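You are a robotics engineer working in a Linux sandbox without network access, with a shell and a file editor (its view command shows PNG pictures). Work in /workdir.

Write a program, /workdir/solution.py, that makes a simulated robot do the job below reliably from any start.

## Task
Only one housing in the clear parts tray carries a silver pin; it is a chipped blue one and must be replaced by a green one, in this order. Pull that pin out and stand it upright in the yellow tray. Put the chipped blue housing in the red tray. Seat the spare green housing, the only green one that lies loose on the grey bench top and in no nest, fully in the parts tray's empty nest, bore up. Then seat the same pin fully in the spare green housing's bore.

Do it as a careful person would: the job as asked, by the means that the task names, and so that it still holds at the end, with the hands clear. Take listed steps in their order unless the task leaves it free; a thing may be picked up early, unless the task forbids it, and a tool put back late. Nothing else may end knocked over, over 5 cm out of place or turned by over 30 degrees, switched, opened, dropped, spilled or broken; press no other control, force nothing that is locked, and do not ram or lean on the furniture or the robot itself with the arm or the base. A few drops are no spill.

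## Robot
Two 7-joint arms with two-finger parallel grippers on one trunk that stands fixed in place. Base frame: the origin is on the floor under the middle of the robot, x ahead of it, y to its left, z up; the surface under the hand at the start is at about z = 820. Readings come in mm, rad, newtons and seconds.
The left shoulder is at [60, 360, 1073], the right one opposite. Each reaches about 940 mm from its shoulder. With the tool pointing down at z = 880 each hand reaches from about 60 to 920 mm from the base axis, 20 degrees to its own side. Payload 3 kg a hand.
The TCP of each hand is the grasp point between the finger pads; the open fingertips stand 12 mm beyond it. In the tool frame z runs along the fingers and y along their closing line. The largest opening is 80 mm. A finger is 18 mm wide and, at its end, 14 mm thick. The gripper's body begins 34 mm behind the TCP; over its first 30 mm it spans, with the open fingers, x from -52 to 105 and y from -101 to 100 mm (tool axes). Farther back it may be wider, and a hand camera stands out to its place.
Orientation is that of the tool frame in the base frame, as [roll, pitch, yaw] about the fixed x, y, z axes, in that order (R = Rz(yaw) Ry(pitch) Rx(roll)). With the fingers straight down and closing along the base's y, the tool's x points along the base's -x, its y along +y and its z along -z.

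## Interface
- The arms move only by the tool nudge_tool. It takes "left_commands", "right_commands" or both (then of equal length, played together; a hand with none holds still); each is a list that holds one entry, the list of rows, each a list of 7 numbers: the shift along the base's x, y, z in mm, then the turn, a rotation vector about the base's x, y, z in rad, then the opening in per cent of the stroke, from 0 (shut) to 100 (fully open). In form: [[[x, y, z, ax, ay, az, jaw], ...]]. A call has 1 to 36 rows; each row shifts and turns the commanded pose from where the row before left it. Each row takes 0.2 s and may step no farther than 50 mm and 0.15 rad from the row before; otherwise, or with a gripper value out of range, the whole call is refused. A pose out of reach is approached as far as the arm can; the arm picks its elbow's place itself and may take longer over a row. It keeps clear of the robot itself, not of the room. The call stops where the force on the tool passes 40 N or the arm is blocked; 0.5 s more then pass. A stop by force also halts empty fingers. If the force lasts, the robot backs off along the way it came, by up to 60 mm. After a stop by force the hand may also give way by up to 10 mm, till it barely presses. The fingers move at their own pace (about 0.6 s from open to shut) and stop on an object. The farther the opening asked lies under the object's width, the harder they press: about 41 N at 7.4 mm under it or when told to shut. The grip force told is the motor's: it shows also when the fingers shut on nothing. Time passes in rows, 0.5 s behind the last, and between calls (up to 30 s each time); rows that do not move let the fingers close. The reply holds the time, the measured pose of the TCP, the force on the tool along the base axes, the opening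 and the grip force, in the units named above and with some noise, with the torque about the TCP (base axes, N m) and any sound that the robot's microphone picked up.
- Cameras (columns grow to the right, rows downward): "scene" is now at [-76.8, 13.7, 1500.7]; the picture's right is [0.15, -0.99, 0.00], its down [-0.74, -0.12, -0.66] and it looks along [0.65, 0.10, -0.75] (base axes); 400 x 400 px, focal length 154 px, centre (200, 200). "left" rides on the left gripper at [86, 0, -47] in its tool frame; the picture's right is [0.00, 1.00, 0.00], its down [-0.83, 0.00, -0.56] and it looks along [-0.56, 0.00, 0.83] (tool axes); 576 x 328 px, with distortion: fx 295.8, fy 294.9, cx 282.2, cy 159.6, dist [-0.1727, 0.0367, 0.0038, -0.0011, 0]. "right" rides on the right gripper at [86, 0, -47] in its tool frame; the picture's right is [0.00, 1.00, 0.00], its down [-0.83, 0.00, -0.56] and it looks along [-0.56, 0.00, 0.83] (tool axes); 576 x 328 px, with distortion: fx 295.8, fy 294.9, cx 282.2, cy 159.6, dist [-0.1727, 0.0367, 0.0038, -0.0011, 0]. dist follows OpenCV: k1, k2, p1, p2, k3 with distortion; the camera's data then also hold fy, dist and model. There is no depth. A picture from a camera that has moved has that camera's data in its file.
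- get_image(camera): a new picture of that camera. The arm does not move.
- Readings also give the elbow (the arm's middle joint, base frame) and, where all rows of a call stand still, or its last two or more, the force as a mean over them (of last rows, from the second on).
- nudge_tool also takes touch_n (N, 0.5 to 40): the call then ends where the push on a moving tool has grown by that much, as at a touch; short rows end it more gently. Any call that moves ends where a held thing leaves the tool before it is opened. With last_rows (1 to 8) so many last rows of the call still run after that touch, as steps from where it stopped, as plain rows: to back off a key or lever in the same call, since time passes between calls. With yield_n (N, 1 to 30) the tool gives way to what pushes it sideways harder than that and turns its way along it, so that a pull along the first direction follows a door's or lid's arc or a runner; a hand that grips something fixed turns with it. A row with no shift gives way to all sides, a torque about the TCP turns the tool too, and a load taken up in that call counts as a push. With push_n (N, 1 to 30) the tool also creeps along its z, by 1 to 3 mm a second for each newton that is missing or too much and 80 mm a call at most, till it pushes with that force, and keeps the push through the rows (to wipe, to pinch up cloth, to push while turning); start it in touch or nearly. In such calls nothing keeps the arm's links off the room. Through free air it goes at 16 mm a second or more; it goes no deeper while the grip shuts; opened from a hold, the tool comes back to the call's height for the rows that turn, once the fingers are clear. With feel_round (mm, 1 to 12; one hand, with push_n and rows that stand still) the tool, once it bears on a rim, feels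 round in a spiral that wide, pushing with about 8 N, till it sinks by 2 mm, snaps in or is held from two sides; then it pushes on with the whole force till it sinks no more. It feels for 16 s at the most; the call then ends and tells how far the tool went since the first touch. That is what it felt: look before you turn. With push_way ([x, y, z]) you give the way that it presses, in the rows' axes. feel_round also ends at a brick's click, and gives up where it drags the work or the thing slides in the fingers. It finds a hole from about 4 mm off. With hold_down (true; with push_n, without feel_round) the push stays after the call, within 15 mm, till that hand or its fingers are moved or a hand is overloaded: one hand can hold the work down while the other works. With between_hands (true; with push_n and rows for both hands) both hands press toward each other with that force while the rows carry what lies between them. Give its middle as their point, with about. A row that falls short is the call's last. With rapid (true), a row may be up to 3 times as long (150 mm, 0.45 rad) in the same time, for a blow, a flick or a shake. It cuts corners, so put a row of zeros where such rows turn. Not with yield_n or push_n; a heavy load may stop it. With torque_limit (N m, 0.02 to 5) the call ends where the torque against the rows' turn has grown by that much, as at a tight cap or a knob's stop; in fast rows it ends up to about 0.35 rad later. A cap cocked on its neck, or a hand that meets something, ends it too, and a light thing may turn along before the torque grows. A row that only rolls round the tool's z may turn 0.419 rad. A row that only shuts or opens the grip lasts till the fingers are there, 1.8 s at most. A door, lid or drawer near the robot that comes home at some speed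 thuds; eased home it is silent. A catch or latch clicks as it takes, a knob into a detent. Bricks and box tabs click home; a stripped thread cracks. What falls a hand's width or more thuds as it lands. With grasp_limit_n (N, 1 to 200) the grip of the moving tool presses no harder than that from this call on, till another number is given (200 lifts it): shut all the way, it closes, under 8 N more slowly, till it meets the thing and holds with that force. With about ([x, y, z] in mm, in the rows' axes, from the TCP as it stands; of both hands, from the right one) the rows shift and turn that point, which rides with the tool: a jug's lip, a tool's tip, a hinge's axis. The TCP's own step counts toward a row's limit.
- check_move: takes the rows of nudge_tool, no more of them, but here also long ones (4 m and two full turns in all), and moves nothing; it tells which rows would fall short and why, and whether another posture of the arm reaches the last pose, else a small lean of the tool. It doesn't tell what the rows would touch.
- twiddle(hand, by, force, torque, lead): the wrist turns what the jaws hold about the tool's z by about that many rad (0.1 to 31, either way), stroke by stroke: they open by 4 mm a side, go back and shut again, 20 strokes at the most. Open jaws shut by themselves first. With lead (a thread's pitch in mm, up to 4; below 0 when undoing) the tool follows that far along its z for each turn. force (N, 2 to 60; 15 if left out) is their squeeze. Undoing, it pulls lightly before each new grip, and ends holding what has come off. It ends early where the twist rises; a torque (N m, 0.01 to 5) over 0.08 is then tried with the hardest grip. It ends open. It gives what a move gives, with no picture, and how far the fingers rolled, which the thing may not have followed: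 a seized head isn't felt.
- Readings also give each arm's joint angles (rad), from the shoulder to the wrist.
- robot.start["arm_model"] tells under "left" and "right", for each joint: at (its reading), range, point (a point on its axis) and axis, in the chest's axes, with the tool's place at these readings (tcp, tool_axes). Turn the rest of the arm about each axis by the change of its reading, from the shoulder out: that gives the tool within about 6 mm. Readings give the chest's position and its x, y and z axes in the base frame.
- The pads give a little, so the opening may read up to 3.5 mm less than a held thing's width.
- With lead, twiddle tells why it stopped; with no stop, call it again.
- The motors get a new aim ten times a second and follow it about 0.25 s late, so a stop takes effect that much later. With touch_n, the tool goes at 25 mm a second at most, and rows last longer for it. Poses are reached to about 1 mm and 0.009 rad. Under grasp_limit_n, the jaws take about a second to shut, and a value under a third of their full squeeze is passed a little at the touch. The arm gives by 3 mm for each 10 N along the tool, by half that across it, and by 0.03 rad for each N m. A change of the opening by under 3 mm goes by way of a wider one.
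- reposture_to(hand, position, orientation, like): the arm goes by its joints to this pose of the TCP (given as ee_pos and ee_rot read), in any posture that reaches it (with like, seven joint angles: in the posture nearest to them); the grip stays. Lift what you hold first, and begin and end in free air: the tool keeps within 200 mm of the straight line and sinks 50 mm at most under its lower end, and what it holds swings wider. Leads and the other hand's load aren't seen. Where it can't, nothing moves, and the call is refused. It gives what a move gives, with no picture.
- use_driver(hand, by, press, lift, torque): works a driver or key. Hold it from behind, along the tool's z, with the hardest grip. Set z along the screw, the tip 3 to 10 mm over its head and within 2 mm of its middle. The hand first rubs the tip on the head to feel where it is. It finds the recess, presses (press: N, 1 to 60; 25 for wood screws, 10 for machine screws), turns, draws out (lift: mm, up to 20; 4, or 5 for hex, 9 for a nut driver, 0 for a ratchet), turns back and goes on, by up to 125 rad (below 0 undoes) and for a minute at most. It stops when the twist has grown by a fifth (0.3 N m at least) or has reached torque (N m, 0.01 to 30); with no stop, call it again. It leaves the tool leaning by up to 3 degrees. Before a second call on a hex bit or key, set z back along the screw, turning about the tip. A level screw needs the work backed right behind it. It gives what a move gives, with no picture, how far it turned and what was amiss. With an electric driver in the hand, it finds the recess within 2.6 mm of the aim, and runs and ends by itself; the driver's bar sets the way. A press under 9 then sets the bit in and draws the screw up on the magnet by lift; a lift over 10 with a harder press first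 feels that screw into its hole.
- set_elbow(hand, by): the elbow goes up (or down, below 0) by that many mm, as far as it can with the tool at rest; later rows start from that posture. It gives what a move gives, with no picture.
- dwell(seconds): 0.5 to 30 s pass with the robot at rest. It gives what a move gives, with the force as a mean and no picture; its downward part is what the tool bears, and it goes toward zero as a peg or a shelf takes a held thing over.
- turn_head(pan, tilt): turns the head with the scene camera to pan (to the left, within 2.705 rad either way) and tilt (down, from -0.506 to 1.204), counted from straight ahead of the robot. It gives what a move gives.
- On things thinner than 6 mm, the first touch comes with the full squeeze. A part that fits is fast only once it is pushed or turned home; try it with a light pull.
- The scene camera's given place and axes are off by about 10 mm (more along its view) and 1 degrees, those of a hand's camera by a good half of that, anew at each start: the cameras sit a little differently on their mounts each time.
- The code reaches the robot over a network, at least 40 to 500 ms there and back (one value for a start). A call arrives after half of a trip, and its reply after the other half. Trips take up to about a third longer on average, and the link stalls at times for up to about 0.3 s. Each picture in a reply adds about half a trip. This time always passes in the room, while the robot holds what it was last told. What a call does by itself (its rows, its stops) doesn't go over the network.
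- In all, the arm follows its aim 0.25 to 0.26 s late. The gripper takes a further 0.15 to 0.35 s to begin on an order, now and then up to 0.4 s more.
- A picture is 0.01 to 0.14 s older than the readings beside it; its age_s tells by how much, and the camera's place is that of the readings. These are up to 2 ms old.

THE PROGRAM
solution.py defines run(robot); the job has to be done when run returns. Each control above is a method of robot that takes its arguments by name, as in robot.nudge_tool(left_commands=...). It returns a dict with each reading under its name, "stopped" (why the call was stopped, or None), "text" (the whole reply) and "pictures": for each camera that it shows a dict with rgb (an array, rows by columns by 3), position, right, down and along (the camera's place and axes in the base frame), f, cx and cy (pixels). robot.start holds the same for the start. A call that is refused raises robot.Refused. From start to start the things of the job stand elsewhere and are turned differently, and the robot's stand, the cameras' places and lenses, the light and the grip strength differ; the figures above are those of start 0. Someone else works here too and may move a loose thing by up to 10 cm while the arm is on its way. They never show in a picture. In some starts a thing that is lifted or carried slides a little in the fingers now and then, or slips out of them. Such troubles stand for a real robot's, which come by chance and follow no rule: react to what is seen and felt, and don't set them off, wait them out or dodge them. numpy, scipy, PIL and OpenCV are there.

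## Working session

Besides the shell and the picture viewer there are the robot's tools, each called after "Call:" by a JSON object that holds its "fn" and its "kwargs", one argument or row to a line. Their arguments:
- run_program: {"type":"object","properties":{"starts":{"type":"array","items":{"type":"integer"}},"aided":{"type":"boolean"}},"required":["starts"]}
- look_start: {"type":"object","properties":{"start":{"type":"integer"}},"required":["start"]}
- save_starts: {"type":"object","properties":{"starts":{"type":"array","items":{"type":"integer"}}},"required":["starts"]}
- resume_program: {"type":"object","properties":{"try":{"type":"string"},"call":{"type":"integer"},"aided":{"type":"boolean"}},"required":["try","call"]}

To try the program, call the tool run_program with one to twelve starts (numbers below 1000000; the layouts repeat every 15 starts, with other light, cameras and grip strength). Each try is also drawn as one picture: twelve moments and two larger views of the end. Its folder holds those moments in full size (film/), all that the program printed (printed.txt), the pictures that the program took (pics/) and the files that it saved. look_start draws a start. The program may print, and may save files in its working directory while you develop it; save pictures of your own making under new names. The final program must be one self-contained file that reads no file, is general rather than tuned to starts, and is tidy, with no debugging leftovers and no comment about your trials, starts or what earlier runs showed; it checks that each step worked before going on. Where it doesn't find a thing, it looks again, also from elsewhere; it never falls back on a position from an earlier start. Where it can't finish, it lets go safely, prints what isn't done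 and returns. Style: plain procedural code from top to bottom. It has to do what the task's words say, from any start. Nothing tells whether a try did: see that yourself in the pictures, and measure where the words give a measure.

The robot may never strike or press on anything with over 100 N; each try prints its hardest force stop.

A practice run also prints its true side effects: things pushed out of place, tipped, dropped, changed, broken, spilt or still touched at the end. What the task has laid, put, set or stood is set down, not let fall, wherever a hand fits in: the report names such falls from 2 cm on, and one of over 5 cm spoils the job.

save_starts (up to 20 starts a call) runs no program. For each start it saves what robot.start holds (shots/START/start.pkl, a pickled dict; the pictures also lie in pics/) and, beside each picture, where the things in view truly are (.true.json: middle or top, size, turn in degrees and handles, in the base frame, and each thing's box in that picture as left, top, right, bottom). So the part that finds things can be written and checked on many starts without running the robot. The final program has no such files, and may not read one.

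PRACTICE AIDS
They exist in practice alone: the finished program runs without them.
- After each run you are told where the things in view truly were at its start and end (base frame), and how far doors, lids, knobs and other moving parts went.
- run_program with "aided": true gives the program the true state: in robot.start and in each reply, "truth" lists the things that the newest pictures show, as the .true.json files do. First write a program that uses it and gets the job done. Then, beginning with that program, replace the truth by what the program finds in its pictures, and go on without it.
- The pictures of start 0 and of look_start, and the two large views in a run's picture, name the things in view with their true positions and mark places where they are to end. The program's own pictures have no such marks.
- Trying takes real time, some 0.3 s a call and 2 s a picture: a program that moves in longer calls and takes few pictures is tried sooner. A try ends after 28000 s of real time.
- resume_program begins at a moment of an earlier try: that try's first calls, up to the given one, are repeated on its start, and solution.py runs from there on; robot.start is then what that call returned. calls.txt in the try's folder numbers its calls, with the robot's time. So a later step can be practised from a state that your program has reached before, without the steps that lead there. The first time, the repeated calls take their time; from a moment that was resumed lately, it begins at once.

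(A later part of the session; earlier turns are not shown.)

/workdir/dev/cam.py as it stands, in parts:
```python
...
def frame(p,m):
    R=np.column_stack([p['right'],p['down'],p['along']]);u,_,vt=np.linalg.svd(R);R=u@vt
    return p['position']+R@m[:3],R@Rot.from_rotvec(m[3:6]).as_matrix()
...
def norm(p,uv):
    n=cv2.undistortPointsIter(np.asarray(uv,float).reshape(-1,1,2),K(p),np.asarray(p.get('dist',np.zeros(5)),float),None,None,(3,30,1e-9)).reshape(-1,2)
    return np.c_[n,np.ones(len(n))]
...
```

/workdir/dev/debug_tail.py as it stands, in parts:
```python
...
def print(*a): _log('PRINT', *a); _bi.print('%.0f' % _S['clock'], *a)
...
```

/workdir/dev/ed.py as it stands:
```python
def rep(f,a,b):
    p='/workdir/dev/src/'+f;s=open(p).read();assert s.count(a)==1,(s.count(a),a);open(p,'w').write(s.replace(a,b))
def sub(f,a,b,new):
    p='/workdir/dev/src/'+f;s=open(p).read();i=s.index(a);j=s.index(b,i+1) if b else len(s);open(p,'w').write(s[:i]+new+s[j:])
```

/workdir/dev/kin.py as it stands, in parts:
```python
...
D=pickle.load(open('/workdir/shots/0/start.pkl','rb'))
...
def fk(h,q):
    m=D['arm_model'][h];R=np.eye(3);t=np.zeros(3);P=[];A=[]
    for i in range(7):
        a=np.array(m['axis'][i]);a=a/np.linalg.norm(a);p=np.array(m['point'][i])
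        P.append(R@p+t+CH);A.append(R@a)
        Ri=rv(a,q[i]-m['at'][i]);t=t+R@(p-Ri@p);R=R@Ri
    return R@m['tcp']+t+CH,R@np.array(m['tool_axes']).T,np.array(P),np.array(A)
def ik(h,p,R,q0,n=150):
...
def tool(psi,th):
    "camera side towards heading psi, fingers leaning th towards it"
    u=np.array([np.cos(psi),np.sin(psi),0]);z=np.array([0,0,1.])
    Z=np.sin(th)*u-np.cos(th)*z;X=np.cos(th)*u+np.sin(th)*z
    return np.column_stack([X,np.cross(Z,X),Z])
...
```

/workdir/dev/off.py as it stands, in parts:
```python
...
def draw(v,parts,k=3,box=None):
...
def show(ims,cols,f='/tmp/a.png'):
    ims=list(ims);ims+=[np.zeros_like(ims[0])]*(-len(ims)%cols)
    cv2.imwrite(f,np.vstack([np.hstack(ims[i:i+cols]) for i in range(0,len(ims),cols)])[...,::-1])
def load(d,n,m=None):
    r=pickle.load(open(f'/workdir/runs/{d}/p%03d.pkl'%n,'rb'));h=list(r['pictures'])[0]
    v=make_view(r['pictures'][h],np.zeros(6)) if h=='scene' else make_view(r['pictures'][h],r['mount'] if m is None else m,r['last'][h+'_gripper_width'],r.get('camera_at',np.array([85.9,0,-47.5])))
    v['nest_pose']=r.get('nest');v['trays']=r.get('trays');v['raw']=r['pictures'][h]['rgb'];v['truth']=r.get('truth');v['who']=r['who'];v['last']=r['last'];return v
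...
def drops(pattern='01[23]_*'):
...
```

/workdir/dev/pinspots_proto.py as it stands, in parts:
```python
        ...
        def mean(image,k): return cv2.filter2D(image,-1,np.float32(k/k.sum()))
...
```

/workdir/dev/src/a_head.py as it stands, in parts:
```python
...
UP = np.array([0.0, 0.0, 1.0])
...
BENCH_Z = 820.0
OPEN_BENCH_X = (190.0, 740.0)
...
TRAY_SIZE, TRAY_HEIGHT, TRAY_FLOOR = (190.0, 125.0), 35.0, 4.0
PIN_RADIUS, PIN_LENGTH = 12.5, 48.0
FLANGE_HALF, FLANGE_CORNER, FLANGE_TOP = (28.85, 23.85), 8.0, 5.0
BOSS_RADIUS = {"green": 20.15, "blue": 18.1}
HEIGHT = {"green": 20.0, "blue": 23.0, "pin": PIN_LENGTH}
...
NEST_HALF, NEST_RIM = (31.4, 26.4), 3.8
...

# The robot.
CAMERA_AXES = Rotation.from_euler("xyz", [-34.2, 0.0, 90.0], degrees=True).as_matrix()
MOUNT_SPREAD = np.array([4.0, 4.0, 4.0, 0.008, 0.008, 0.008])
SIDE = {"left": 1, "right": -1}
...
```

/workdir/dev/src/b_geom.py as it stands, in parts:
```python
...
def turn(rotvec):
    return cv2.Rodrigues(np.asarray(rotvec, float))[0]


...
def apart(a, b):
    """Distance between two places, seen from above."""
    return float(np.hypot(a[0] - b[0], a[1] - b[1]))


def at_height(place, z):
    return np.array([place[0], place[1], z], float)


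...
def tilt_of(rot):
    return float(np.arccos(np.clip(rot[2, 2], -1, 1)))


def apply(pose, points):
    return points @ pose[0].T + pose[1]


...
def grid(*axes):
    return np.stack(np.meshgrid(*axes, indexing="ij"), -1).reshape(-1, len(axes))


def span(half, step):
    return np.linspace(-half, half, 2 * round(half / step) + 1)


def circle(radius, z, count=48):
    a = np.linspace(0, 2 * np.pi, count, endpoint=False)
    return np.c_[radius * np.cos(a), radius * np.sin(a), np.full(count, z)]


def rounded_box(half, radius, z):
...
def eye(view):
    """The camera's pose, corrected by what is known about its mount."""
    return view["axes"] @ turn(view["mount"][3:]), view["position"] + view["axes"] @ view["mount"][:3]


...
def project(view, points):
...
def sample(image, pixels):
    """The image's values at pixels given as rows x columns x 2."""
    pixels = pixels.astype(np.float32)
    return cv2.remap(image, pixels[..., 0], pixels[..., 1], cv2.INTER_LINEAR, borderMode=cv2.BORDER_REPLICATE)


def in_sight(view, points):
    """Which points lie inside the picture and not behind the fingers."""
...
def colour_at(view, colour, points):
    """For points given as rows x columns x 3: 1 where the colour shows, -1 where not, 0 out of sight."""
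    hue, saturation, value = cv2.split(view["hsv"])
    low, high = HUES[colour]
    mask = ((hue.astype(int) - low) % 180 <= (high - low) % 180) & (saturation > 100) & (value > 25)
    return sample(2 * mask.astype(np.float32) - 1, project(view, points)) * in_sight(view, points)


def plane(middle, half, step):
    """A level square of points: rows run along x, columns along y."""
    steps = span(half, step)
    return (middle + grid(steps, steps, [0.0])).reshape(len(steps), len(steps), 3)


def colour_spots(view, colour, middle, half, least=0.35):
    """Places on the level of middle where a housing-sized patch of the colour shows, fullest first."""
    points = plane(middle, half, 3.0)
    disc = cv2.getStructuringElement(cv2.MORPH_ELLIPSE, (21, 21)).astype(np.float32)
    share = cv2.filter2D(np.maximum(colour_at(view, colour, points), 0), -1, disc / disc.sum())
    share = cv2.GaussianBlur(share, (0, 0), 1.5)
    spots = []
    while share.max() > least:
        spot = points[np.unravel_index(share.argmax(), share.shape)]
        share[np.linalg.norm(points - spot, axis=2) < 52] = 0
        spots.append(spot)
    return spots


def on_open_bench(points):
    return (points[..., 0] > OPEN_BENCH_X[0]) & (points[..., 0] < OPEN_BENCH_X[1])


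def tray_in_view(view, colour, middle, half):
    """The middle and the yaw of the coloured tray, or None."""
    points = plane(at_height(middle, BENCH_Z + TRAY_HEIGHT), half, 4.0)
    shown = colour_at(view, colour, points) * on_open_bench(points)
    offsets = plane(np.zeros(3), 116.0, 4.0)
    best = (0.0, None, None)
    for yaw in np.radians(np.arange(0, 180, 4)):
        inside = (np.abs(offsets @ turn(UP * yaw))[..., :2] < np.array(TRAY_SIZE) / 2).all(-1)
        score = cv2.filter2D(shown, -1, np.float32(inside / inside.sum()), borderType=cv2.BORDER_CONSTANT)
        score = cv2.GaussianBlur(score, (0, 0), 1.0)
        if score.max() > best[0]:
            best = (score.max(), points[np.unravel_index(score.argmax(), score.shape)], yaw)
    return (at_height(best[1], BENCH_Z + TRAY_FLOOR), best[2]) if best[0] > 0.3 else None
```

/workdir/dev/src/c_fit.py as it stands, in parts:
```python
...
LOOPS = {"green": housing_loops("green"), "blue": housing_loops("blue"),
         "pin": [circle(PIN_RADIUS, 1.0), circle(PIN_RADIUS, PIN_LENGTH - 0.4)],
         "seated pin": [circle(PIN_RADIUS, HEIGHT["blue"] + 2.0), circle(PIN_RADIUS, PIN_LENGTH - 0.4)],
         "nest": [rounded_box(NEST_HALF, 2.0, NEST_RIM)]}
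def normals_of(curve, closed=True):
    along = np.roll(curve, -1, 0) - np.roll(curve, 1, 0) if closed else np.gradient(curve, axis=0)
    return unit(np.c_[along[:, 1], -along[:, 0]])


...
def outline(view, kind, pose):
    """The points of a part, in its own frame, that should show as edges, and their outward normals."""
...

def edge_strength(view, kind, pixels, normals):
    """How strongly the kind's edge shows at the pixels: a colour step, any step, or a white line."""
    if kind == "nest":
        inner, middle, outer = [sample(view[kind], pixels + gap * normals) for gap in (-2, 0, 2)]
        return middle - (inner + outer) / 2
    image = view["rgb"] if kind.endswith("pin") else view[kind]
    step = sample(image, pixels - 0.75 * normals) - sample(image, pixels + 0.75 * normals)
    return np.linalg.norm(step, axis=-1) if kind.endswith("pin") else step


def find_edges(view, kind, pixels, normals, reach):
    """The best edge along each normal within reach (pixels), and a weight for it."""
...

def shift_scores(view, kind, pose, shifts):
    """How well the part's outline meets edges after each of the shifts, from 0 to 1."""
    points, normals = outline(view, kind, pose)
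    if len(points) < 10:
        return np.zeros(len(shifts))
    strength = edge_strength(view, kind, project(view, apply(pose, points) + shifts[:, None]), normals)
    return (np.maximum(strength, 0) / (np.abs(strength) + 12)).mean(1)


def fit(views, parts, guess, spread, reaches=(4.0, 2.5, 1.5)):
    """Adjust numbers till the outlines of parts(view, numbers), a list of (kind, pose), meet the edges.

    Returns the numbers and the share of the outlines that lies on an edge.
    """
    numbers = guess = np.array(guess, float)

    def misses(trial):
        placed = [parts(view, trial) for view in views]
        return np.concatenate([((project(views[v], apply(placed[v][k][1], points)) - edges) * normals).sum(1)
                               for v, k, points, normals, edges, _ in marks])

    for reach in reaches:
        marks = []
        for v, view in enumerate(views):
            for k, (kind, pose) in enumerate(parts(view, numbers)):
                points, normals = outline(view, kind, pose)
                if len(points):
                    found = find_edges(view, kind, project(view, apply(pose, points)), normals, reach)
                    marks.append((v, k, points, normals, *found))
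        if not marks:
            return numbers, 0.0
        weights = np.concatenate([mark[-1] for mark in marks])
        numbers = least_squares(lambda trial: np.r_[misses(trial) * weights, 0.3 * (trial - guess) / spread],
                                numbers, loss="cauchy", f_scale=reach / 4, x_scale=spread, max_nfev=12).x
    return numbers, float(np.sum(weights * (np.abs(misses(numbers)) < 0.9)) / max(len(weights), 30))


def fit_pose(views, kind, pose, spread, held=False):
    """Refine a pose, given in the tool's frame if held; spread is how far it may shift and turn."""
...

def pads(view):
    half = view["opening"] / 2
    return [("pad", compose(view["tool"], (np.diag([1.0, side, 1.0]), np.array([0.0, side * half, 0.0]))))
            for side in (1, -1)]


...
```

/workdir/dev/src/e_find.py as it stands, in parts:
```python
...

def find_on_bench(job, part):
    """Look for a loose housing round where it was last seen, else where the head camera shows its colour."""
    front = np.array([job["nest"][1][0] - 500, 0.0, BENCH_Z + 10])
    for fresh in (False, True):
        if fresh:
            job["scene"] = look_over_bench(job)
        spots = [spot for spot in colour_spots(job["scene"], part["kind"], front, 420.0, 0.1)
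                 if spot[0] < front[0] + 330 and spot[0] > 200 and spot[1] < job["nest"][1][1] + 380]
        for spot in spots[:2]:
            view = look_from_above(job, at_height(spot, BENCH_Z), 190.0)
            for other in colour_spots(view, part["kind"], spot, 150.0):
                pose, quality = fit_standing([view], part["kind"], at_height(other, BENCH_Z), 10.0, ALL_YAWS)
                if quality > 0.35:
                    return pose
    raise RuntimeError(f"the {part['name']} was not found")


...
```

```bash
cd /workdir/dev; cat > /tmp/k.py <<'E'
from kin import *
np.set_printoptions(precision=2,suppress=True,linewidth=170)
print(np.array(D['arm_model']['left']['range']).T)
for p in ([350,-50,863.],[350,-200,863.],[330,100,863.]):
  p=np.array(p);rad=np.arctan2(p[1]-360,p[0]-60)
  for d in (0,30,60,90,120):
    q=np.array([-.3,.3,0,2.1,0,.8,-2.5]);ok=True
    # walk: heading from 180 to target with lean 0, then lean up
    q=np.array([0.059,-0.365,0.098,2.307,0.037,1.197,0.138])
    for s in np.linspace(0,1,15): q,ok=ik('left',(1-s)*np.array([494,285,1127.])+s*p,tool(np.pi+(rad+np.radians(d)-np.pi)*s,0),q)
    for th in np.linspace(0,74,10): q,ok=ik('left',p,tool(rad+np.radians(d),np.radians(th)),q)
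    t,R,P,A=fk('left',q)
    print(p[:2],int(np.degrees(rad)),d,ok,q,'j6',P[5].round(),'j7',P[6].round(),'elbow',P[3].round())
E
PYTHONPATH=. python3 /tmp/k.py
```

```text
[[-2.86 -1.73 -2.86  0.1  -2.86 -0.58 -3.65]
 [ 2.86  1.73  2.86  3.04  2.86  3.12  2.08]]
[350. -50.] -54 0 False [ 1.01  0.56 -0.05  2.96  0.01 -0.58 -3.11] j6 [161. 219. 910.] j7 [224. 132. 823.] elbow [ 190.  161. 1297.]
[350. -50.] -54 30 True [ 1.37  0.3  -0.2   2.58 -2.32  1.06 -0.16] j6 [ 197.   36. 1004.] j7 [263. -10. 891.] elbow [ 110.  197. 1351.]
[350. -50.] -54 60 True [ 1.31  0.4  -0.02  2.38 -1.64  1.24 -0.37] j6 [171. -35. 999.] j7 [254. -59. 891.] elbow [ 113.  167. 1331.]
[350. -50.] -54 90 True [ 1.24  0.57  0.08  2.07 -1.15  1.53 -0.45] j6 [ 183. -121.  996.] j7 [ 272. -106.  891.] elbow [ 131.  130. 1294.]
[350. -50.] -54 120 True [ 1.13  0.77  0.15  1.69 -0.8   1.85 -0.41] j6 [ 244. -196.  998.] j7 [ 310. -137.  891.] elbow [ 168.  102. 1242.]
[ 350. -200.] -62 0 False [ 1.15  0.77 -0.05  2.4   0.   -0.58 -3.1 ] j6 [224.  50. 858.] j7 [285. -66. 813.] elbow [ 179.  108. 1244.]
[ 350. -200.] -62 30 True [ 1.5   0.53 -0.27  2.16 -2.3   0.86 -0.25] j6 [ 214.  -87. 1002.] j7 [ 269. -148.  891.] elbow [  99.  134. 1306.]
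[ 350. -200.] -62 60 True [ 1.46  0.63 -0.12  1.98 -1.61  1.14 -0.55] j6 [ 174. -146.  992.] j7 [ 254. -196.  891.] elbow [  99.  110. 1280.]
[ 350. -200.] -62 90 True [ 1.39  0.84  0.01  1.59 -1.17  1.55 -0.67] j6 [ 165. -234.  986.] j7 [ 265. -244.  891.] elbow [ 112.   75. 1223.]
[ 350. -200.] -62 120 True [ 1.34  1.2   0.06  0.91 -0.89  2.05 -0.72] j6 [ 204. -321.  984.] j7 [ 298. -281.  891.] elbow [ 131.   43. 1111.]
[330. 100.] -43 0 False [ 0.07  0.74  0.38  3.04 -0.24 -0.58 -3.61] j6 [157. 278. 903.] j7 [215. 196. 807.] elbow [ 326.  311. 1256.]
[330. 100.] -43 30 True [ 0.75  0.11  0.36  2.94 -2.25  1.26 -0.1 ] j6 [ 162.  151. 1004.] j7 [237. 123. 891.] elbow [ 122.  263. 1378.]
[330. 100.] -43 60 True [ 0.81  0.24  0.43  2.72 -1.6   1.38 -0.21] j6 [ 157.   69. 1003.] j7 [238.  73. 891.] elbow [ 138.  228. 1361.]
[330. 100.] -43 90 True [ 0.87  0.39  0.36  2.44 -1.12  1.56 -0.24] j6 [ 193.  -12. 1002.] j7 [263.  31. 891.] elbow [ 163.  194. 1335.]
[330. 100.] -43 120 True [ 0.82  0.54  0.31  2.16 -0.75  1.74 -0.2 ] j6 [ 271.  -66. 1003.] j7 [307.   7. 891.] elbow [ 198.  175. 1304.]
```

```bash
cd /workdir/dev; cp -r src src_v1; cat > /tmp/k.py <<'E'
from kin import *
np.set_printoptions(precision=2,suppress=True,linewidth=170)
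sh=np.array([60,360,1073.])
for d in (-45,-25,0,30,60,90):
  out=[]
  for th in (-20,0,15,29,40):
    q=np.array([.2,.5,0,1.8,0,1,-2.9+np.radians(d)]);last=None
    for r in range(650,1000,5):
        p=sh+[r*np.cos(-.3),r*np.sin(-.3),0];p[2]=903
        R=tool(-.3+np.radians(d),np.radians(th));q2,ok=ik('left',p,R,q,60)
        if ok and q2[3]>.3:q=q2;last=(r,int(np.linalg.norm(p-190*R[:,2]-sh)))
        elif last:break
    out.append(last)
  print(d,out)
t,R,P,A=fk('left',q);print((P[5:]-t)@R)
E
PYTHONPATH=. python3 /tmp/k.py
```

```text
-45 [None, None, (800, 766), (810, 747), (805, 724)]
-25 [(735, 794), (805, 805), (850, 805), (885, 802), (905, 796)]
0 [(730, 795), (805, 805), (855, 805), (895, 802), (915, 793)]
30 [(740, 796), (805, 805), (850, 807), (885, 806), (900, 796)]
60 [(765, 799), (805, 805), (830, 806), (850, 807), (860, 806)]
90 [(800, 802), (805, 805), (805, 806), (800, 805), (795, 804)]
[[  21.14  -85.43 -207.01]
 [  -0.01   -0.   -100.  ]]
```

```bash
cd /workdir/dev; cat > /tmp/e.py <<'E'
from ed import *
rep('a_head.py','''
# The robot.
''','''
# The station's furniture as seen from the nest: x from, x to, y from, y to, height above the bench.
PLATFORMS = [(-151, 151, -208, 46, 70.5), (-158, 160, 55, 360, 60)]
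KEEP_OFF = [(-151, 151, -490, -208, 100), (0, 70, 210, 280, 85), (-215, -150, 195, 290, 600),
            (-372, -260, 100, 335, 75), (-366, -206, -457, -351, 62), (-380, -280, -700, -480, 75)]
OTHER_NESTS = [(x, y, 0) for x in (-99.5, 0, 100.5) for y in (0, -80, -160) if x or y]
WHITE_TRAY = (-281, -124, 0)
MAP_CELL, MAP_ORIGIN, MAP_SHAPE = 2.0, np.array([0.0, -900.0]), (620, 900)

# The robot.
''')
sub('b_geom.py','def colour_spots','def on_open_bench','''def peaks(score, points, least, gap, most=40):
    """The points with the highest scores, best first and at least a gap apart."""
    found = []
    while score.max() > least and len(found) < most:
        found.append(points[np.unravel_index(score.argmax(), score.shape)])
        score = score * (np.linalg.norm(points - found[-1], axis=2) > gap)
    return found


def mean_over(image, kernel):
    return cv2.filter2D(np.float32(image), -1, np.float32(kernel / kernel.sum()), borderType=cv2.BORDER_CONSTANT)


def patches(shown, points, least):
    """The middles of housing-sized patches, on a plane with a step of 3 mm."""
    share = mean_over(np.maximum(shown, 0), cv2.getStructuringElement(cv2.MORPH_ELLIPSE, (21, 21)))
    return peaks(cv2.GaussianBlur(share, (0, 0), 1.5), points, least, 52)


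def colour_spots(view, colour, middle, half, least=0.35):
    """Places on the level of middle where a housing of the colour shows."""
    points = plane(middle, half, 3.0)
    return patches(colour_at(view, colour, points), points, least)


def edges_across(views, points, yaws):
    """For each of the yaws of half a turn: how clearly edges run across it rather than along it, from -1 to 1."""
    total, count = 0.0, 0.0
    for view in views:
        image = cv2.GaussianBlur(np.log(sample(view["rgb"], project(view, points)) + 25), (0, 0), 0.7)
        by_x, by_y = [cv2.Sobel(image, -1, *order) / 8 for order in ((0, 1), (1, 0))]
        across = np.array([np.linalg.norm(by_x * np.cos(yaw) + by_y * np.sin(yaw), axis=2) for yaw in yaws])
        along = np.roll(across, len(yaws) // 2, 0)
        seen = in_sight(view, points)
        total, count = total + seen * (across - along) / (across + along + 0.04), count + seen
    return np.float32(total / np.maximum(count, 1))


def pin_scores(views, floor):
    """How much each point of the floor, a plane with a step of 1.5 mm, looks like a lying and a standing pin.

    A lying pin has two ends, two flanks and stripes of light along it; a standing one shows a round top.
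    """
    yaws, offsets = np.radians(np.arange(0, 180, 11.25)), plane(np.zeros(3), 33.0, 1.5)
    lying, standing = 0.0, 0.0
    for yaw, low, high in zip(yaws, *[edges_across(views, floor + UP * z, yaws) for z in (PIN_RADIUS, PIN_LENGTH)]):
        u, v, _ = np.moveaxis(offsets @ turn(UP * yaw), -1, 0)
        ends, flanks, top = [cv2.dilate(np.maximum(edges, 0), np.ones((3, 3))) for edges in (low, -low, high)]
        signs = [mean_over(-low, (abs(u) < 19) & (abs(v) < 10))]
        for side in (1, -1):
            signs += [mean_over(ends, (abs(u - side * PIN_LENGTH / 2) < 1) & (abs(v) < 9)),
                      mean_over(flanks, (abs(v - side * PIN_RADIUS) < 1) & (abs(u) < 20))]
        lying = np.maximum(lying, np.prod(np.maximum(signs, 0), 0) ** 0.2)
        standing = standing + mean_over(top, (abs(abs(u) - PIN_RADIUS) < 1) & (abs(v) < 1.5)) / len(yaws)
    return lying, standing


''')
rep('b_geom.py','''        score = cv2.filter2D(shown, -1, np.float32(inside / inside.sum()), borderType=cv2.BORDER_CONSTANT)
        score = cv2.GaussianBlur(score, (0, 0), 1.0)
''','''        score = cv2.GaussianBlur(mean_over(shown, inside), (0, 0), 1.0)
''')
rep('c_fit.py','def edge_strength(view, kind, pixels, normals):','def edge_strength(view, kind, pixels, normals, blur=0.75):')
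rep('c_fit.py','pixels - 0.75 * normals) - sample(image, pixels + 0.75 * normals)','pixels - blur * normals) - sample(image, pixels + blur * normals)')
sub('c_fit.py','def shift_scores','def fit(','''def shift_scores(view, kind, pose, shifts, rough=False):
    """How well the part's outline meets edges after each of the shifts, from 0 to 1."""
    points, normals = [each[::3 if rough else 1] for each in outline(view, kind, pose)]
    if len(points) < 10:
        return np.zeros(len(shifts))
    pixels = project(view, apply(pose, points) + shifts[:, None])
    strength = edge_strength(view, kind, pixels, normals, 3.0 if rough else 0.75)
    return (np.maximum(strength, 0) / (np.abs(strength) + 12)).mean(1)


''')
rep('c_fit.py','def pads(view):','''def attitudes(kind):
    """Ways in which a part may have come to rest: upright, leaning, on its side or upside down."""
    if kind == "pin":
        angles = [(0, 0, 0)] + [(way, tilt, 0) for tilt, step in ((25, 45), (65, 22), (90, 15))
                                for way in range(0, 180 if tilt == 90 else 360, step)]
    else:
        angles = [(0, tilt, spin) for tilt in (0, 180) for spin in range(0, 180, 15)]
        angles += [(way, tilt, spin) for tilt in (25, 155) for way in range(0, 360, 60) for spin in range(0, 180, 23)]
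        angles += [(way, tilt, spin) for tilt in (60, 103) for way in range(0, 360, 20) for spin in (0, 90)]
    return Rotation.from_euler("ZYZ", angles, degrees=True).as_matrix()


def fit_any_way_up(views, kind, place, heights):
    """The pose and quality of a part whose middle is near the place, at about one of the heights above it."""
    shifts = grid(span(12.0, 3.0), span(12.0, 3.0), heights)
    guesses = [(rot, place - rot @ UP * HEIGHT[kind] / 2) for rot in attitudes(kind)]
    scores = np.array([sum(shift_scores(view, kind, guess, shifts, True) for view in views) for guess in guesses])
    fits = []
    for g in np.argsort(-scores.max(1))[:6]:
        pose = guesses[g][0], guesses[g][1] + shifts[scores[g].argmax()]
        for _ in range(2):
            pose, quality = fit_pose(views, kind, pose, [5, 5, 5, 0.2, 0.2, 0.2])
        fits.append((pose, quality))
    return max(fits, key=lambda found: found[1])


def pads(view):''')
open('/workdir/dev/src/d0_map.py','w').write('''

# ---------------------------------------------------------------- a height map of the bench

def skin(kind):
    """Points all over a part, in its own frame."""
    if kind == "pin":
        return np.vstack([circle(PIN_RADIUS, z, 16) for z in np.linspace(0, PIN_LENGTH, 9)])
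    return np.vstack([rounded_box(FLANGE_HALF, FLANGE_CORNER, z) for z in (0, FLANGE_TOP)]
                     + [circle(BOSS_RADIUS[kind], z, 24) for z in np.linspace(FLANGE_TOP + 3, HEIGHT[kind], 3)])


def middle_of(kind, pose):
    return apply(pose, UP * HEIGHT[kind] / 2)


def furniture(job, boxes):
    below_nest = at_height(job["nest"][1], BENCH_Z)
    return [below_nest + grid(box[:2], box[2:4], box[4:]) for box in boxes]


def height_map(shapes):
    """Heights by x and y. Each shape, a set of points, fills its outline with its top, over the earlier ones."""
    heights = np.full(MAP_SHAPE, BENCH_Z, np.float32)
    for shape in shapes:
        cells = np.round((shape[:, :2] - MAP_ORIGIN) / MAP_CELL).astype(np.int32)
        cv2.fillConvexPoly(heights, cv2.convexHull(cells[:, ::-1].copy()), float(shape[:, 2].max()))
    return heights


def height_at(heights, points):
    cells = np.round((points[..., :2] - MAP_ORIGIN) / MAP_CELL).astype(int)
    return heights[np.clip(cells[..., 0], 0, MAP_SHAPE[0] - 1), np.clip(cells[..., 1], 0, MAP_SHAPE[1] - 1)]


def widened(heights, margin):
    size = 2 * round(margin / MAP_CELL) + 1
    return cv2.dilate(heights, cv2.getStructuringElement(cv2.MORPH_ELLIPSE, (size, size)))


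def obstacles(job, part):
    """The height map of all that is known to be on the bench, but for the part."""
    nest = job["nest"][1]
    shapes = furniture(job, PLATFORMS + KEEP_OFF)
    for middle, yaw in [(nest + WHITE_TRAY, 0.0)] + [tray for tray in job["trays"].values() if tray]:
        for wall, z in ((0, TRAY_HEIGHT), (4, TRAY_FLOOR)):
            rim = rounded_box(np.array(TRAY_SIZE) / 2 - wall, 10.0, z)
            shapes.append(apply((turn(UP * yaw), at_height(middle, BENCH_Z)), rim))
    shapes += [nest + offset + circle(BOSS_RADIUS["green"], HEIGHT["green"]) for offset in OTHER_NESTS]
    for other in (job[kind] for kind in HEIGHT if job[kind] is not part):
        if other["pose"] is not None:
            shapes.append(apply(other["pose"], skin(other["kind"])))
        elif other["last_seen"] is not None:
            shapes.append(at_height(other["last_seen"], BENCH_Z) + circle(50.0, HEIGHT[other["kind"]]))
    return height_map(shapes)
''')
sub('e_find.py','def find_on_bench',None,'''def likely_spots(job, part, views, middle, half):
    """Places on the bench or the station where the views show something like the part, and not a fixed thing."""
    kind, fixed = part["kind"], furniture(job, KEEP_OFF)
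    fixed += [job["nest"][1] + offset + rounded_box(NEST_HALF, 2.0, 0.0) for offset in OTHER_NESTS if kind == "green"]
    floor = plane(middle, half, 1.5 if kind == "pin" else 3.0)
    floor[..., 2] = np.maximum(height_at(height_map(furniture(job, PLATFORMS)), floor), BENCH_Z + TRAY_FLOOR / 2)
    free = (height_at(widened(height_map(fixed), 6.0), floor) == BENCH_Z) & (floor[..., 0] > OPEN_BENCH_X[0])
    if kind == "pin":
        return [spot for score in pin_scores(views, floor) for spot in peaks(score * free, floor, 0.35, 20, 3)]
    shown = np.mean([colour_at(view, kind, floor + UP * 12) > 0 for view in views], 0)
    return patches(shown * free, floor, 0.1)[:3]


def best_match(job, part, views, middle, half):
    """The pose in which the part fits the views best while it rests on something, and the quality of that fit."""
    kind, heights, best = part["kind"], obstacles(job, part), (None, 0.0)
    for spot in likely_spots(job, part, views, middle, half):
        top = height_at(widened(heights, 30.0), spot)
        pose, quality = fit_any_way_up(views, kind, spot, np.arange(6, min(top - spot[2], 35) + 30, 4.0))
        points = apply(pose, skin(kind))
        resting = points[:, 2].min() > spot[2] - 7 and (points[:, 2] - height_at(widened(heights, 6.0), points)).min() < 6
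        if resting and quality > best[1]:
            best = pose, quality
    return best


def locate(job, part):
    pass
''')
E
PYTHONPATH=. python3 /tmp/e.py; cat > t_drop.py <<'E'
exec(open('off.py').read())
def mkjob(v):
    job={'nest':v['nest_pose'],'trays':{}}
    for t in v['alltruth']:
        if t['name'] in('hold tray','reject tray') and 'centre' in t: job['trays'][t['name']]=(np.array(t['centre'],float),np.radians(t['yaw']+90))
    for k in HEIGHT: job[k]={'kind':k,'pose':None,'last_seen':None,'name':k}
    return job
def one(a):
    d,kind,t,nums=a
    vs=[load(d,n) for n in nums]; vs[0]['alltruth']=load(d,1)['truth']+vs[0]['truth']; job=mkjob(vs[0]); c=np.array(t['centre'],float); out=''
    for pair,mid,half in ((vs[:2],c+(30,-20,0),210.),(vs[1:],c+(5,5,0),45.)):
        t0=time.time();pose,q=best_match(job,job[kind],pair,mid,half)
        out+=' | none' if pose is None else ' | %s t%.0f q%.2f %.0fs'%(np.round(middle_of(kind,pose)-c,1),np.degrees(tilt_of(pose[0])),q,time.time()-t0)
    return '%s %s t%d'%(d[4:],kind,t['tilt'])+out
if __name__=='__main__':
    from multiprocessing import Pool
    cv2.setNumThreads(1)
    for r in Pool(os.cpu_count()).map(one,[a for a in drops() if len(sys.argv)<2 or a[1] in sys.argv]):print(r)
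E
nproc; OMP_NUM_THREADS=1 timeout 570 python3 t_drop.py
```

```text
2
start22 pin t0 | [0.9 1.1 4. ] t1 q1.00 28s | [1.1 1.3 3.9] t3 q0.82 5s
start22 blue t23 | [-0.   0.7  1. ] t23 q0.74 9s | [-0.2  0.7  0.6] t23 q0.73 9s
start22 green t0 | [-0.1  0.5 -1.7] t0 q0.60 9s | none
start15 pin t90 | [-0.1  0.5 -0.1] t90 q0.82 26s | [-0.1  0.4 -0.3] t89 q0.79 20s
start15 blue t0 | [ 0.2  0.7 -0.3] t0 q0.68 8s | [0.2 0.8 0.3] t1 q0.53 8s
start15 green t5 | [-0.2  0.4  0.5] t5 q0.68 8s | none
start16 pin t90 | [ 0.8 -1.4 -0.1] t96 q0.83 25s | [ 0.6  0.2 -0.4] t87 q0.86 19s
start16 blue t0 | [ 0.5 -0.2  0.4] t0 q0.72 8s | [0.8 0.2 0.8] t1 q0.57 8s
start16 green t0 | none | none
start18 pin t90 | [-35.7 -47.7   8.1] t95 q0.74 22s | [-1.  -0.9  0.9] t94 q0.78 21s
start18 blue t3 | none | none
start18 green t0 | none | none
start20 pin t88 | [0.8 0.7 0.8] t87 q0.91 25s | [0.9 0.7 1.5] t87 q0.88 18s
start20 blue t24 | [ 0.6  0.4 -2. ] t22 q0.77 7s | [ 0.7  0.2 -1.2] t23 q0.75 8s
start20 green t103 | [0.3 1.6 0.7] t102 q0.80 8s | [-0.1  1.3  1.1] t104 q0.81 8s
start24 pin t90 | [ 1.2 -1.4  0.6] t92 q0.92 26s | [ 1.4 -0.8 -0.8] t90 q0.81 11s
start24 blue t0 | [  0.8  -0.6 -14.8] t177 q0.60 28s | [  0.3   0.1 -13.3] t46 q0.63 28s
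start24 green t0 | [-0.3 -0.9  1. ] t1 q0.69 8s | [ 0.2 -1.7  1.6] t5 q0.59 9s
start29 pin t90 | [-0.4 -0.7  0.2] t89 q0.85 27s | [-0.6 -0.4  0.3] t86 q0.91 21s
start29 blue t0 | none | [-1.3 -0.4  0.6] t5 q0.60 8s
start29 green t8 | [-0.3 -0.3  0.7] t9 q0.69 8s | [-2.1  0.5  0.8] t4 q0.63 9s
```

```bash
cd /workdir/dev; cat > /tmp/t3.py <<'E'
exec(open('t_drop.py').read().split("if __name__")[0])
_fp=fit_pose
D={(a[0][4:],a[1]):a for a in drops()}
ims=[]
for key in (('start16','green'),('start18','blue'),('start18','green'),('start24','blue')):
    d,kind,t,nums=D[key]
    vs=[load(d,n) for n in nums]; vs[0]['alltruth']=load(d,1)['truth']+vs[0]['truth']; job=mkjob(vs[0]); c=np.array(t['centre'],float)
    print(key,c,[s-c for s in likely_spots(job,job[kind],vs[1:],c+(5,5,0),45.)])
    L=[]
    def fit_pose(*a,**k):
        r=_fp(*a,**k);L.append('%s t%.0f q%.2f'%(np.round(middle_of(kind,r[0])-c),np.degrees(tilt_of(r[0][0])),r[1]));return r
    best_match(job,job[kind],vs[1:],c+(5,5,0),45.);print(L[1::2][:6])
    tp=(turn(UP*np.radians(t['yaw'])),c-UP*HEIGHT[kind]/2)
    r=_fp(vs[1:],kind,tp,[5,5,5,.2,.2,.2]);print('from truth',middle_of(kind,r[0])-c,np.degrees(tilt_of(r[0][0])),r[1])
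    ims+=[draw(v,[(kind,r[0])],2,150) for v in vs[1:]]
show(ims,4)
E
python3 /tmp/t3.py
```

```text
('start16', 'green') [564. 111. 834.] [array([  2.,  -1., -12.])]
['[ -2.   3. -12.] t54 q0.48', '[ 5.  2. -3.] t58 q0.44', '[2. 0. 2.] t6 q0.54', '[ -0.   0. -11.] t171 q0.57', '[  3.  -4. -11.] t52 q0.50', '[  2.   3. -15.] t52 q0.49']
from truth [0.42 0.12 1.53] 2.471448888081512 0.5516852140426636
('start18', 'blue') [ 817. -136.  903.] [array([  2. ,  -1. , -12.5])]
['[-1. -1. -1.] t3 q0.49', '[-1. -1. -1.] t3 q0.47', '[ -1.  -1. -17.] t41 q0.53', '[ -1.  -1. -18.] t178 q0.50', '[ -5.   2. -11.] t47 q0.47', '[-5.  5. -1.] t56 q0.47']
from truth [-0.68 -0.78 -0.9 ] 3.274224261688866 0.47458434104919434
('start18', 'green') [ 575. -201.  834.] [array([ -1.,  -1., -12.])]
['[  1.  -4. -12.] t53 q0.49', '[-0. -1. -1.] t1 q0.42', '[ -1.  -0. -15.] t174 q0.51', '[-5. -1. -6.] t58 q0.49', '[ -1.   4. -10.] t54 q0.43', '[ -5.  -2. -13.] t56 q0.45']
from truth [-0.43 -0.55 -1.28] 1.2688141577323746 0.4267241358757019
('start24', 'blue') [675. -54. 866.] [array([  2.,   2., -44.]), array([44. ,  5. , 24.5]), array([-19.,  50., -44.])]
['[ 3. -2.  4.] t13 q0.46', '[7. 5. 7.] t63 q0.39', '[  0.  -0. -15.] t174 q0.50', '[-3. -1. -9.] t62 q0.59', '[  0.   0. -13.] t46 q0.63', '[ 1. -1.  2.] t2 q0.50']
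from truth [ 2.89 -1.69  3.25] 11.982205055023702 0.4890063405036926
```

View /tmp/a.png

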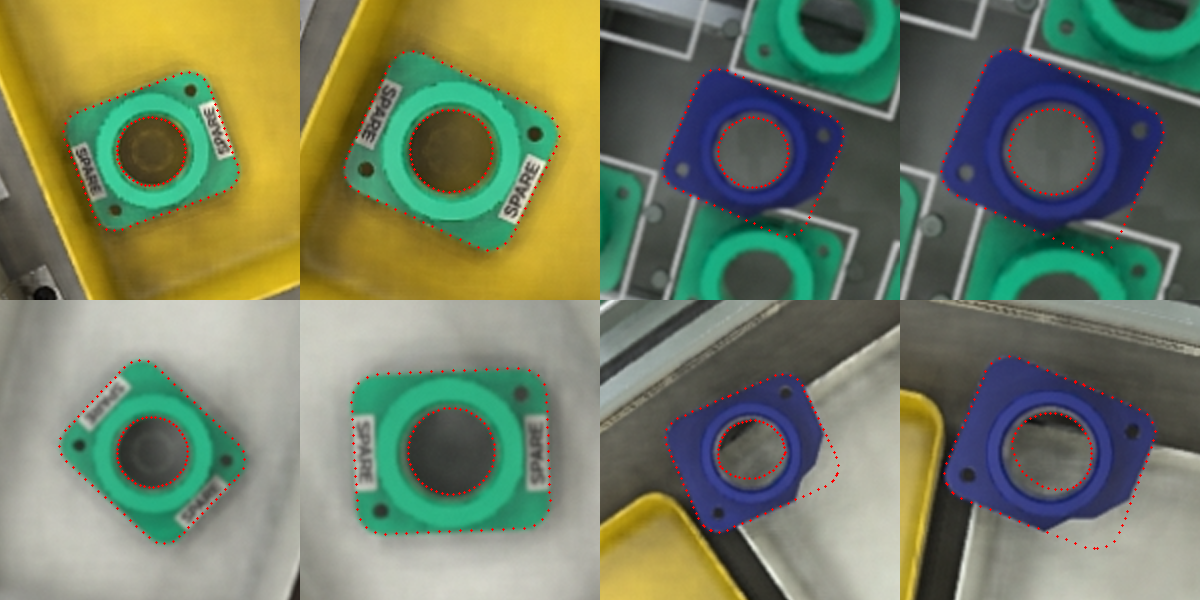

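```bash
cd /workdir/dev; cat > /tmp/t3.py <<'E'
exec(open('t_drop.py').read().split("if __name__")[0])
for d,kind,t,nums in drops():
    if kind=='pin' or t['tilt']>0: continue
    vs=[load(d,n) for n in nums]; c=np.array(t['centre'],float)
    tp=(turn(UP*np.radians(t['yaw'])),c-UP*HEIGHT[kind]/2)
    out=[]
    for v in vs:
        pose,q=fit_pose([v],kind,tp,[5,5,.01,1e-4,1e-4,.2])
        pts,n=outline(v,kind,pose)
        if len(pts)<10: continue
        px=project(v,apply(pose,pts));e,w=find_edges(v,kind,px,n,4.);m=((e-px)*n).sum(1);r=np.hypot(*pts[:,:2].T)
        f=lambda s:'%d:%.1f/%.1f'%(s.sum(),np.median(m[s]),w[s].mean()) if s.sum()>2 else '-'
        ob=np.degrees(np.arctan2(apart(eye(v)[1],c),eye(v)[1][2]-c[2]))
        out.append('ob%2.0f q%.2f fl %s bt %s bb %s'%(ob,q,f(r>22),f((r<14)&(pts[:,2]>10)),f((r<14)&(pts[:,2]<10))))
    print(d[9:],kind[0],' | '.join(out))
E
python3 /tmp/t3.py
```

```text
22 g ob12 q0.65 fl 87:-0.3/0.9 bt 17:-0.2/1.0 bb 28:-2.7/1.0 | ob 2 q0.53 fl 68:-0.1/0.8 bt - bb 48:-1.3/1.0 | ob 2 q0.45 fl 68:-0.1/0.8 bt - bb 48:-2.2/0.8
15 b ob10 q0.72 fl 88:-0.1/0.9 bt 17:0.0/1.0 bb 29:-2.7/0.9 | ob 5 q0.65 fl 82:0.0/0.8 bt 9:0.0/1.0 bb 41:-2.0/0.7 | ob 2 q0.52 fl 68:0.0/0.8 bt - bb 48:-2.8/0.9
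16 b ob16 q0.76 fl 85:-0.1/0.9 bt 17:-0.0/1.0 bb 24:-0.6/0.8 | ob 8 q0.66 fl 85:0.2/0.8 bt 13:0.2/1.0 bb 34:-1.9/0.7 | ob 2 q0.48 fl 68:0.2/0.8 bt - bb 48:-3.4/1.0
16 g ob 5 q0.72 fl 86:0.0/1.0 bt 10:0.2/1.0 bb 44:-1.2/1.0 | ob 2 q0.47 fl 68:0.1/0.9 bt - bb 48:-1.7/1.0 | ob 2 q0.47 fl 68:0.1/0.9 bt - bb 48:-2.2/1.0
18 g ob 7 q0.60 fl 101:-0.2/0.8 bt 14:0.0/1.0 bb 34:-1.7/1.0 | ob 2 q0.50 fl 68:-0.2/0.8 bt - bb 48:-1.9/1.0 | ob 1 q0.43 fl 68:-0.2/0.8 bt - bb 48:-3.0/0.9
24 b ob 2 q0.57 fl 68:0.1/0.9 bt - bb 48:-1.5/1.0 | ob 1 q0.47 fl 68:0.2/0.8 bt - bb 48:-2.1/1.0 | ob 1 q0.48 fl 68:0.2/0.8 bt - bb 48:-3.3/0.9
24 g ob 4 q0.70 fl 85:-0.0/0.9 bt 4:0.1/1.0 bb 48:-1.0/1.0 | ob 2 q0.54 fl 68:0.1/0.9 bt - bb 48:-1.4/1.0 | ob 1 q0.43 fl 68:0.1/0.9 bt - bb 48:-2.3/1.0
29 b ob 7 q0.71 fl 87:-0.1/0.9 bt 15:0.1/1.0 bb 32:-2.0/1.0 | ob 1 q0.53 fl 68:-0.1/0.9 bt - bb 48:-1.7/1.0 | ob 2 q0.48 fl 68:-0.0/0.8 bt - bb 48:-3.3/0.9
```

```bash
cd /workdir/dev; cat > /tmp/t3.py <<'E'
exec(open('t_drop.py').read().split("if __name__")[0])
for d,kind,t,nums in drops():
    if kind=='pin' or t['tilt']>0: continue
    vs=[load(d,n) for n in nums]; c=np.array(t['centre'],float)
    tp=(turn(UP*np.radians(t['yaw'])),c-UP*HEIGHT[kind]/2)
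    out=[]
    for v in vs[::2]:
        pose,q=fit_pose([v],kind,tp,[5,5,.01,1e-4,1e-4,.2]);o=''
        for nm,loop,sg in (('bore',LOOPS[kind][4],-1),('boss',LOOPS[kind][3],1)):
            px=project(v,apply(pose,loop));n=normals_of(px);n*=sg*np.sign((n*(px-px.mean(0))).sum(1,keepdims=True))
            e,w=find_edges(v,kind,px,n,3.);m=((e-px)*n).sum(1)
            far=(apply(pose,loop)-c)[:,:2]@(c-eye(v)[1])[:2]>0
            o+=' %s near %.1f/%.1f far %.1f/%.1f'%(nm,np.median(m[~far]),w[~far].mean(),np.median(m[far]),w[far].mean())
        out.append('ob%2.0f'%np.degrees(np.arctan2(apart(eye(v)[1],c),eye(v)[1][2]-c[2]))+o)
    print(d[9:],kind[0],' | '.join(out))
E
python3 /tmp/t3.py; grep -h "PIC" ../runs/010_start2/log.txt | cut -c1-75 | tr -s ' ' | cut -d' ' -f3,4 | tr '\n' ';'
```

```text
22 g ob12 bore near -0.0/1.0 far 0.4/1.0 boss near -0.0/0.7 far -0.2/1.0 | ob 2 bore near 1.3/1.0 far -0.4/1.0 boss near -0.3/0.9 far 0.8/1.0
15 b ob10 bore near 0.0/1.0 far 0.1/1.0 boss near 0.4/0.8 far 0.1/0.7 | ob 2 bore near 0.8/1.0 far 0.2/1.0 boss near 0.3/0.9 far 0.1/0.8
16 b ob16 bore near -0.0/1.0 far -0.1/1.0 boss near 0.2/0.7 far 0.2/0.7 | ob 2 bore near -0.1/1.0 far 0.3/1.0 boss near 0.7/0.8 far 0.1/0.9
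16 g ob 5 bore near 0.1/1.0 far 0.3/1.0 boss near 0.6/0.8 far 0.6/1.0 | ob 2 bore near 0.8/1.0 far 0.2/1.0 boss near 0.6/0.9 far 0.3/1.0
18 g ob 7 bore near -0.0/1.0 far 0.4/1.0 boss near 1.1/0.7 far -0.1/0.9 | ob 1 bore near 1.0/1.0 far 0.1/1.0 boss near -0.1/0.9 far 0.2/0.8
24 b ob 2 bore near 0.3/1.0 far 0.2/1.0 boss near 0.3/0.9 far 0.5/0.7 | ob 1 bore near 0.1/1.0 far 0.1/1.0 boss near 0.3/0.9 far 0.5/0.8
24 g ob 4 bore near 0.1/1.0 far 0.6/1.0 boss near 1.2/0.9 far 0.9/0.9 | ob 1 bore near 0.9/1.0 far 0.9/1.0 boss near 0.7/0.9 far 0.7/0.9
29 b ob 7 bore near 0.1/1.0 far 0.2/1.0 boss near 0.9/0.7 far 0.6/0.7 | ob 2 bore near 0.6/1.0 far 0.0/1.0 boss near 0.4/0.7 far 0.3/0.7
1 find_pinned_housing>look_over_bench;2 find_pinned_housing>inspect>look_from_above;3 find_pinned_housing>inspect>look_down_on;4 find_pinned_housing>inspect;5 stand_pin_in_yellow_tray>pick>look_again;6 stand_pin_in_yellow_tray>pick>look_again;7 nd_pin_in_yellow_tray>find_tray>look_down_on;8 stand_pin_in_yellow_tray>lower>look_in_hand;9 stand_pin_in_yellow_tray>lower>look_in_hand;10 stand_pin_in_yellow_tray>let_go;11 stand_pin_in_yellow_tray>let_go>look_down_on;12 put_blue_in_red_tray>pick>look_again;13 put_blue_in_red_tray>pick>look_again;14 put_blue_in_red_tray>find_tray>look_down_on;15 put_blue_in_red_tray>lower>look_in_hand;16 put_blue_in_red_tray>lower>look_in_hand;17 put_blue_in_red_tray>let_go;18 put_blue_in_red_tray>let_go>look_down_on;19 st>pick>locate>find_on_bench>look_from_above;20 seat_green_in_nest>pick>look_again;21 seat_green_in_nest>pick>look_again;22 st>pick>locate>find_on_bench>look_from_above;23 seat_green_in_nest>pick>look_again;24 seat_green_in_nest>pick>look_again;25 seat_green_in_nest>look_at_nest>look_down_on;26 seat_green_in_nest>look_in_hand;27 seat_green_in_nest>lower>look_in_hand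;28 seat_green_in_nest>lower>look_in_hand;29 seat_green_in_nest>lower>look_in_hand;30 seat_green_in_nest>let_go;31 seat_green_in_nest>let_go>look_down_on;32 seat_pin_in_green>pick>look_again;33 seat_pin_in_green>pick>look_again;34 seat_pin_in_green>look_at_nest>look_down_on;35 seat_pin_in_green>look_in_hand;36 seat_pin_in_green>lower>look_in_hand;37 seat_pin_in_green>lower>look_in_hand;38 seat_pin_in_green>lower>look_in_hand;39 seat_pin_in_green>let_go;40 seat_pin_in_green>let_go>look_down_on;
```

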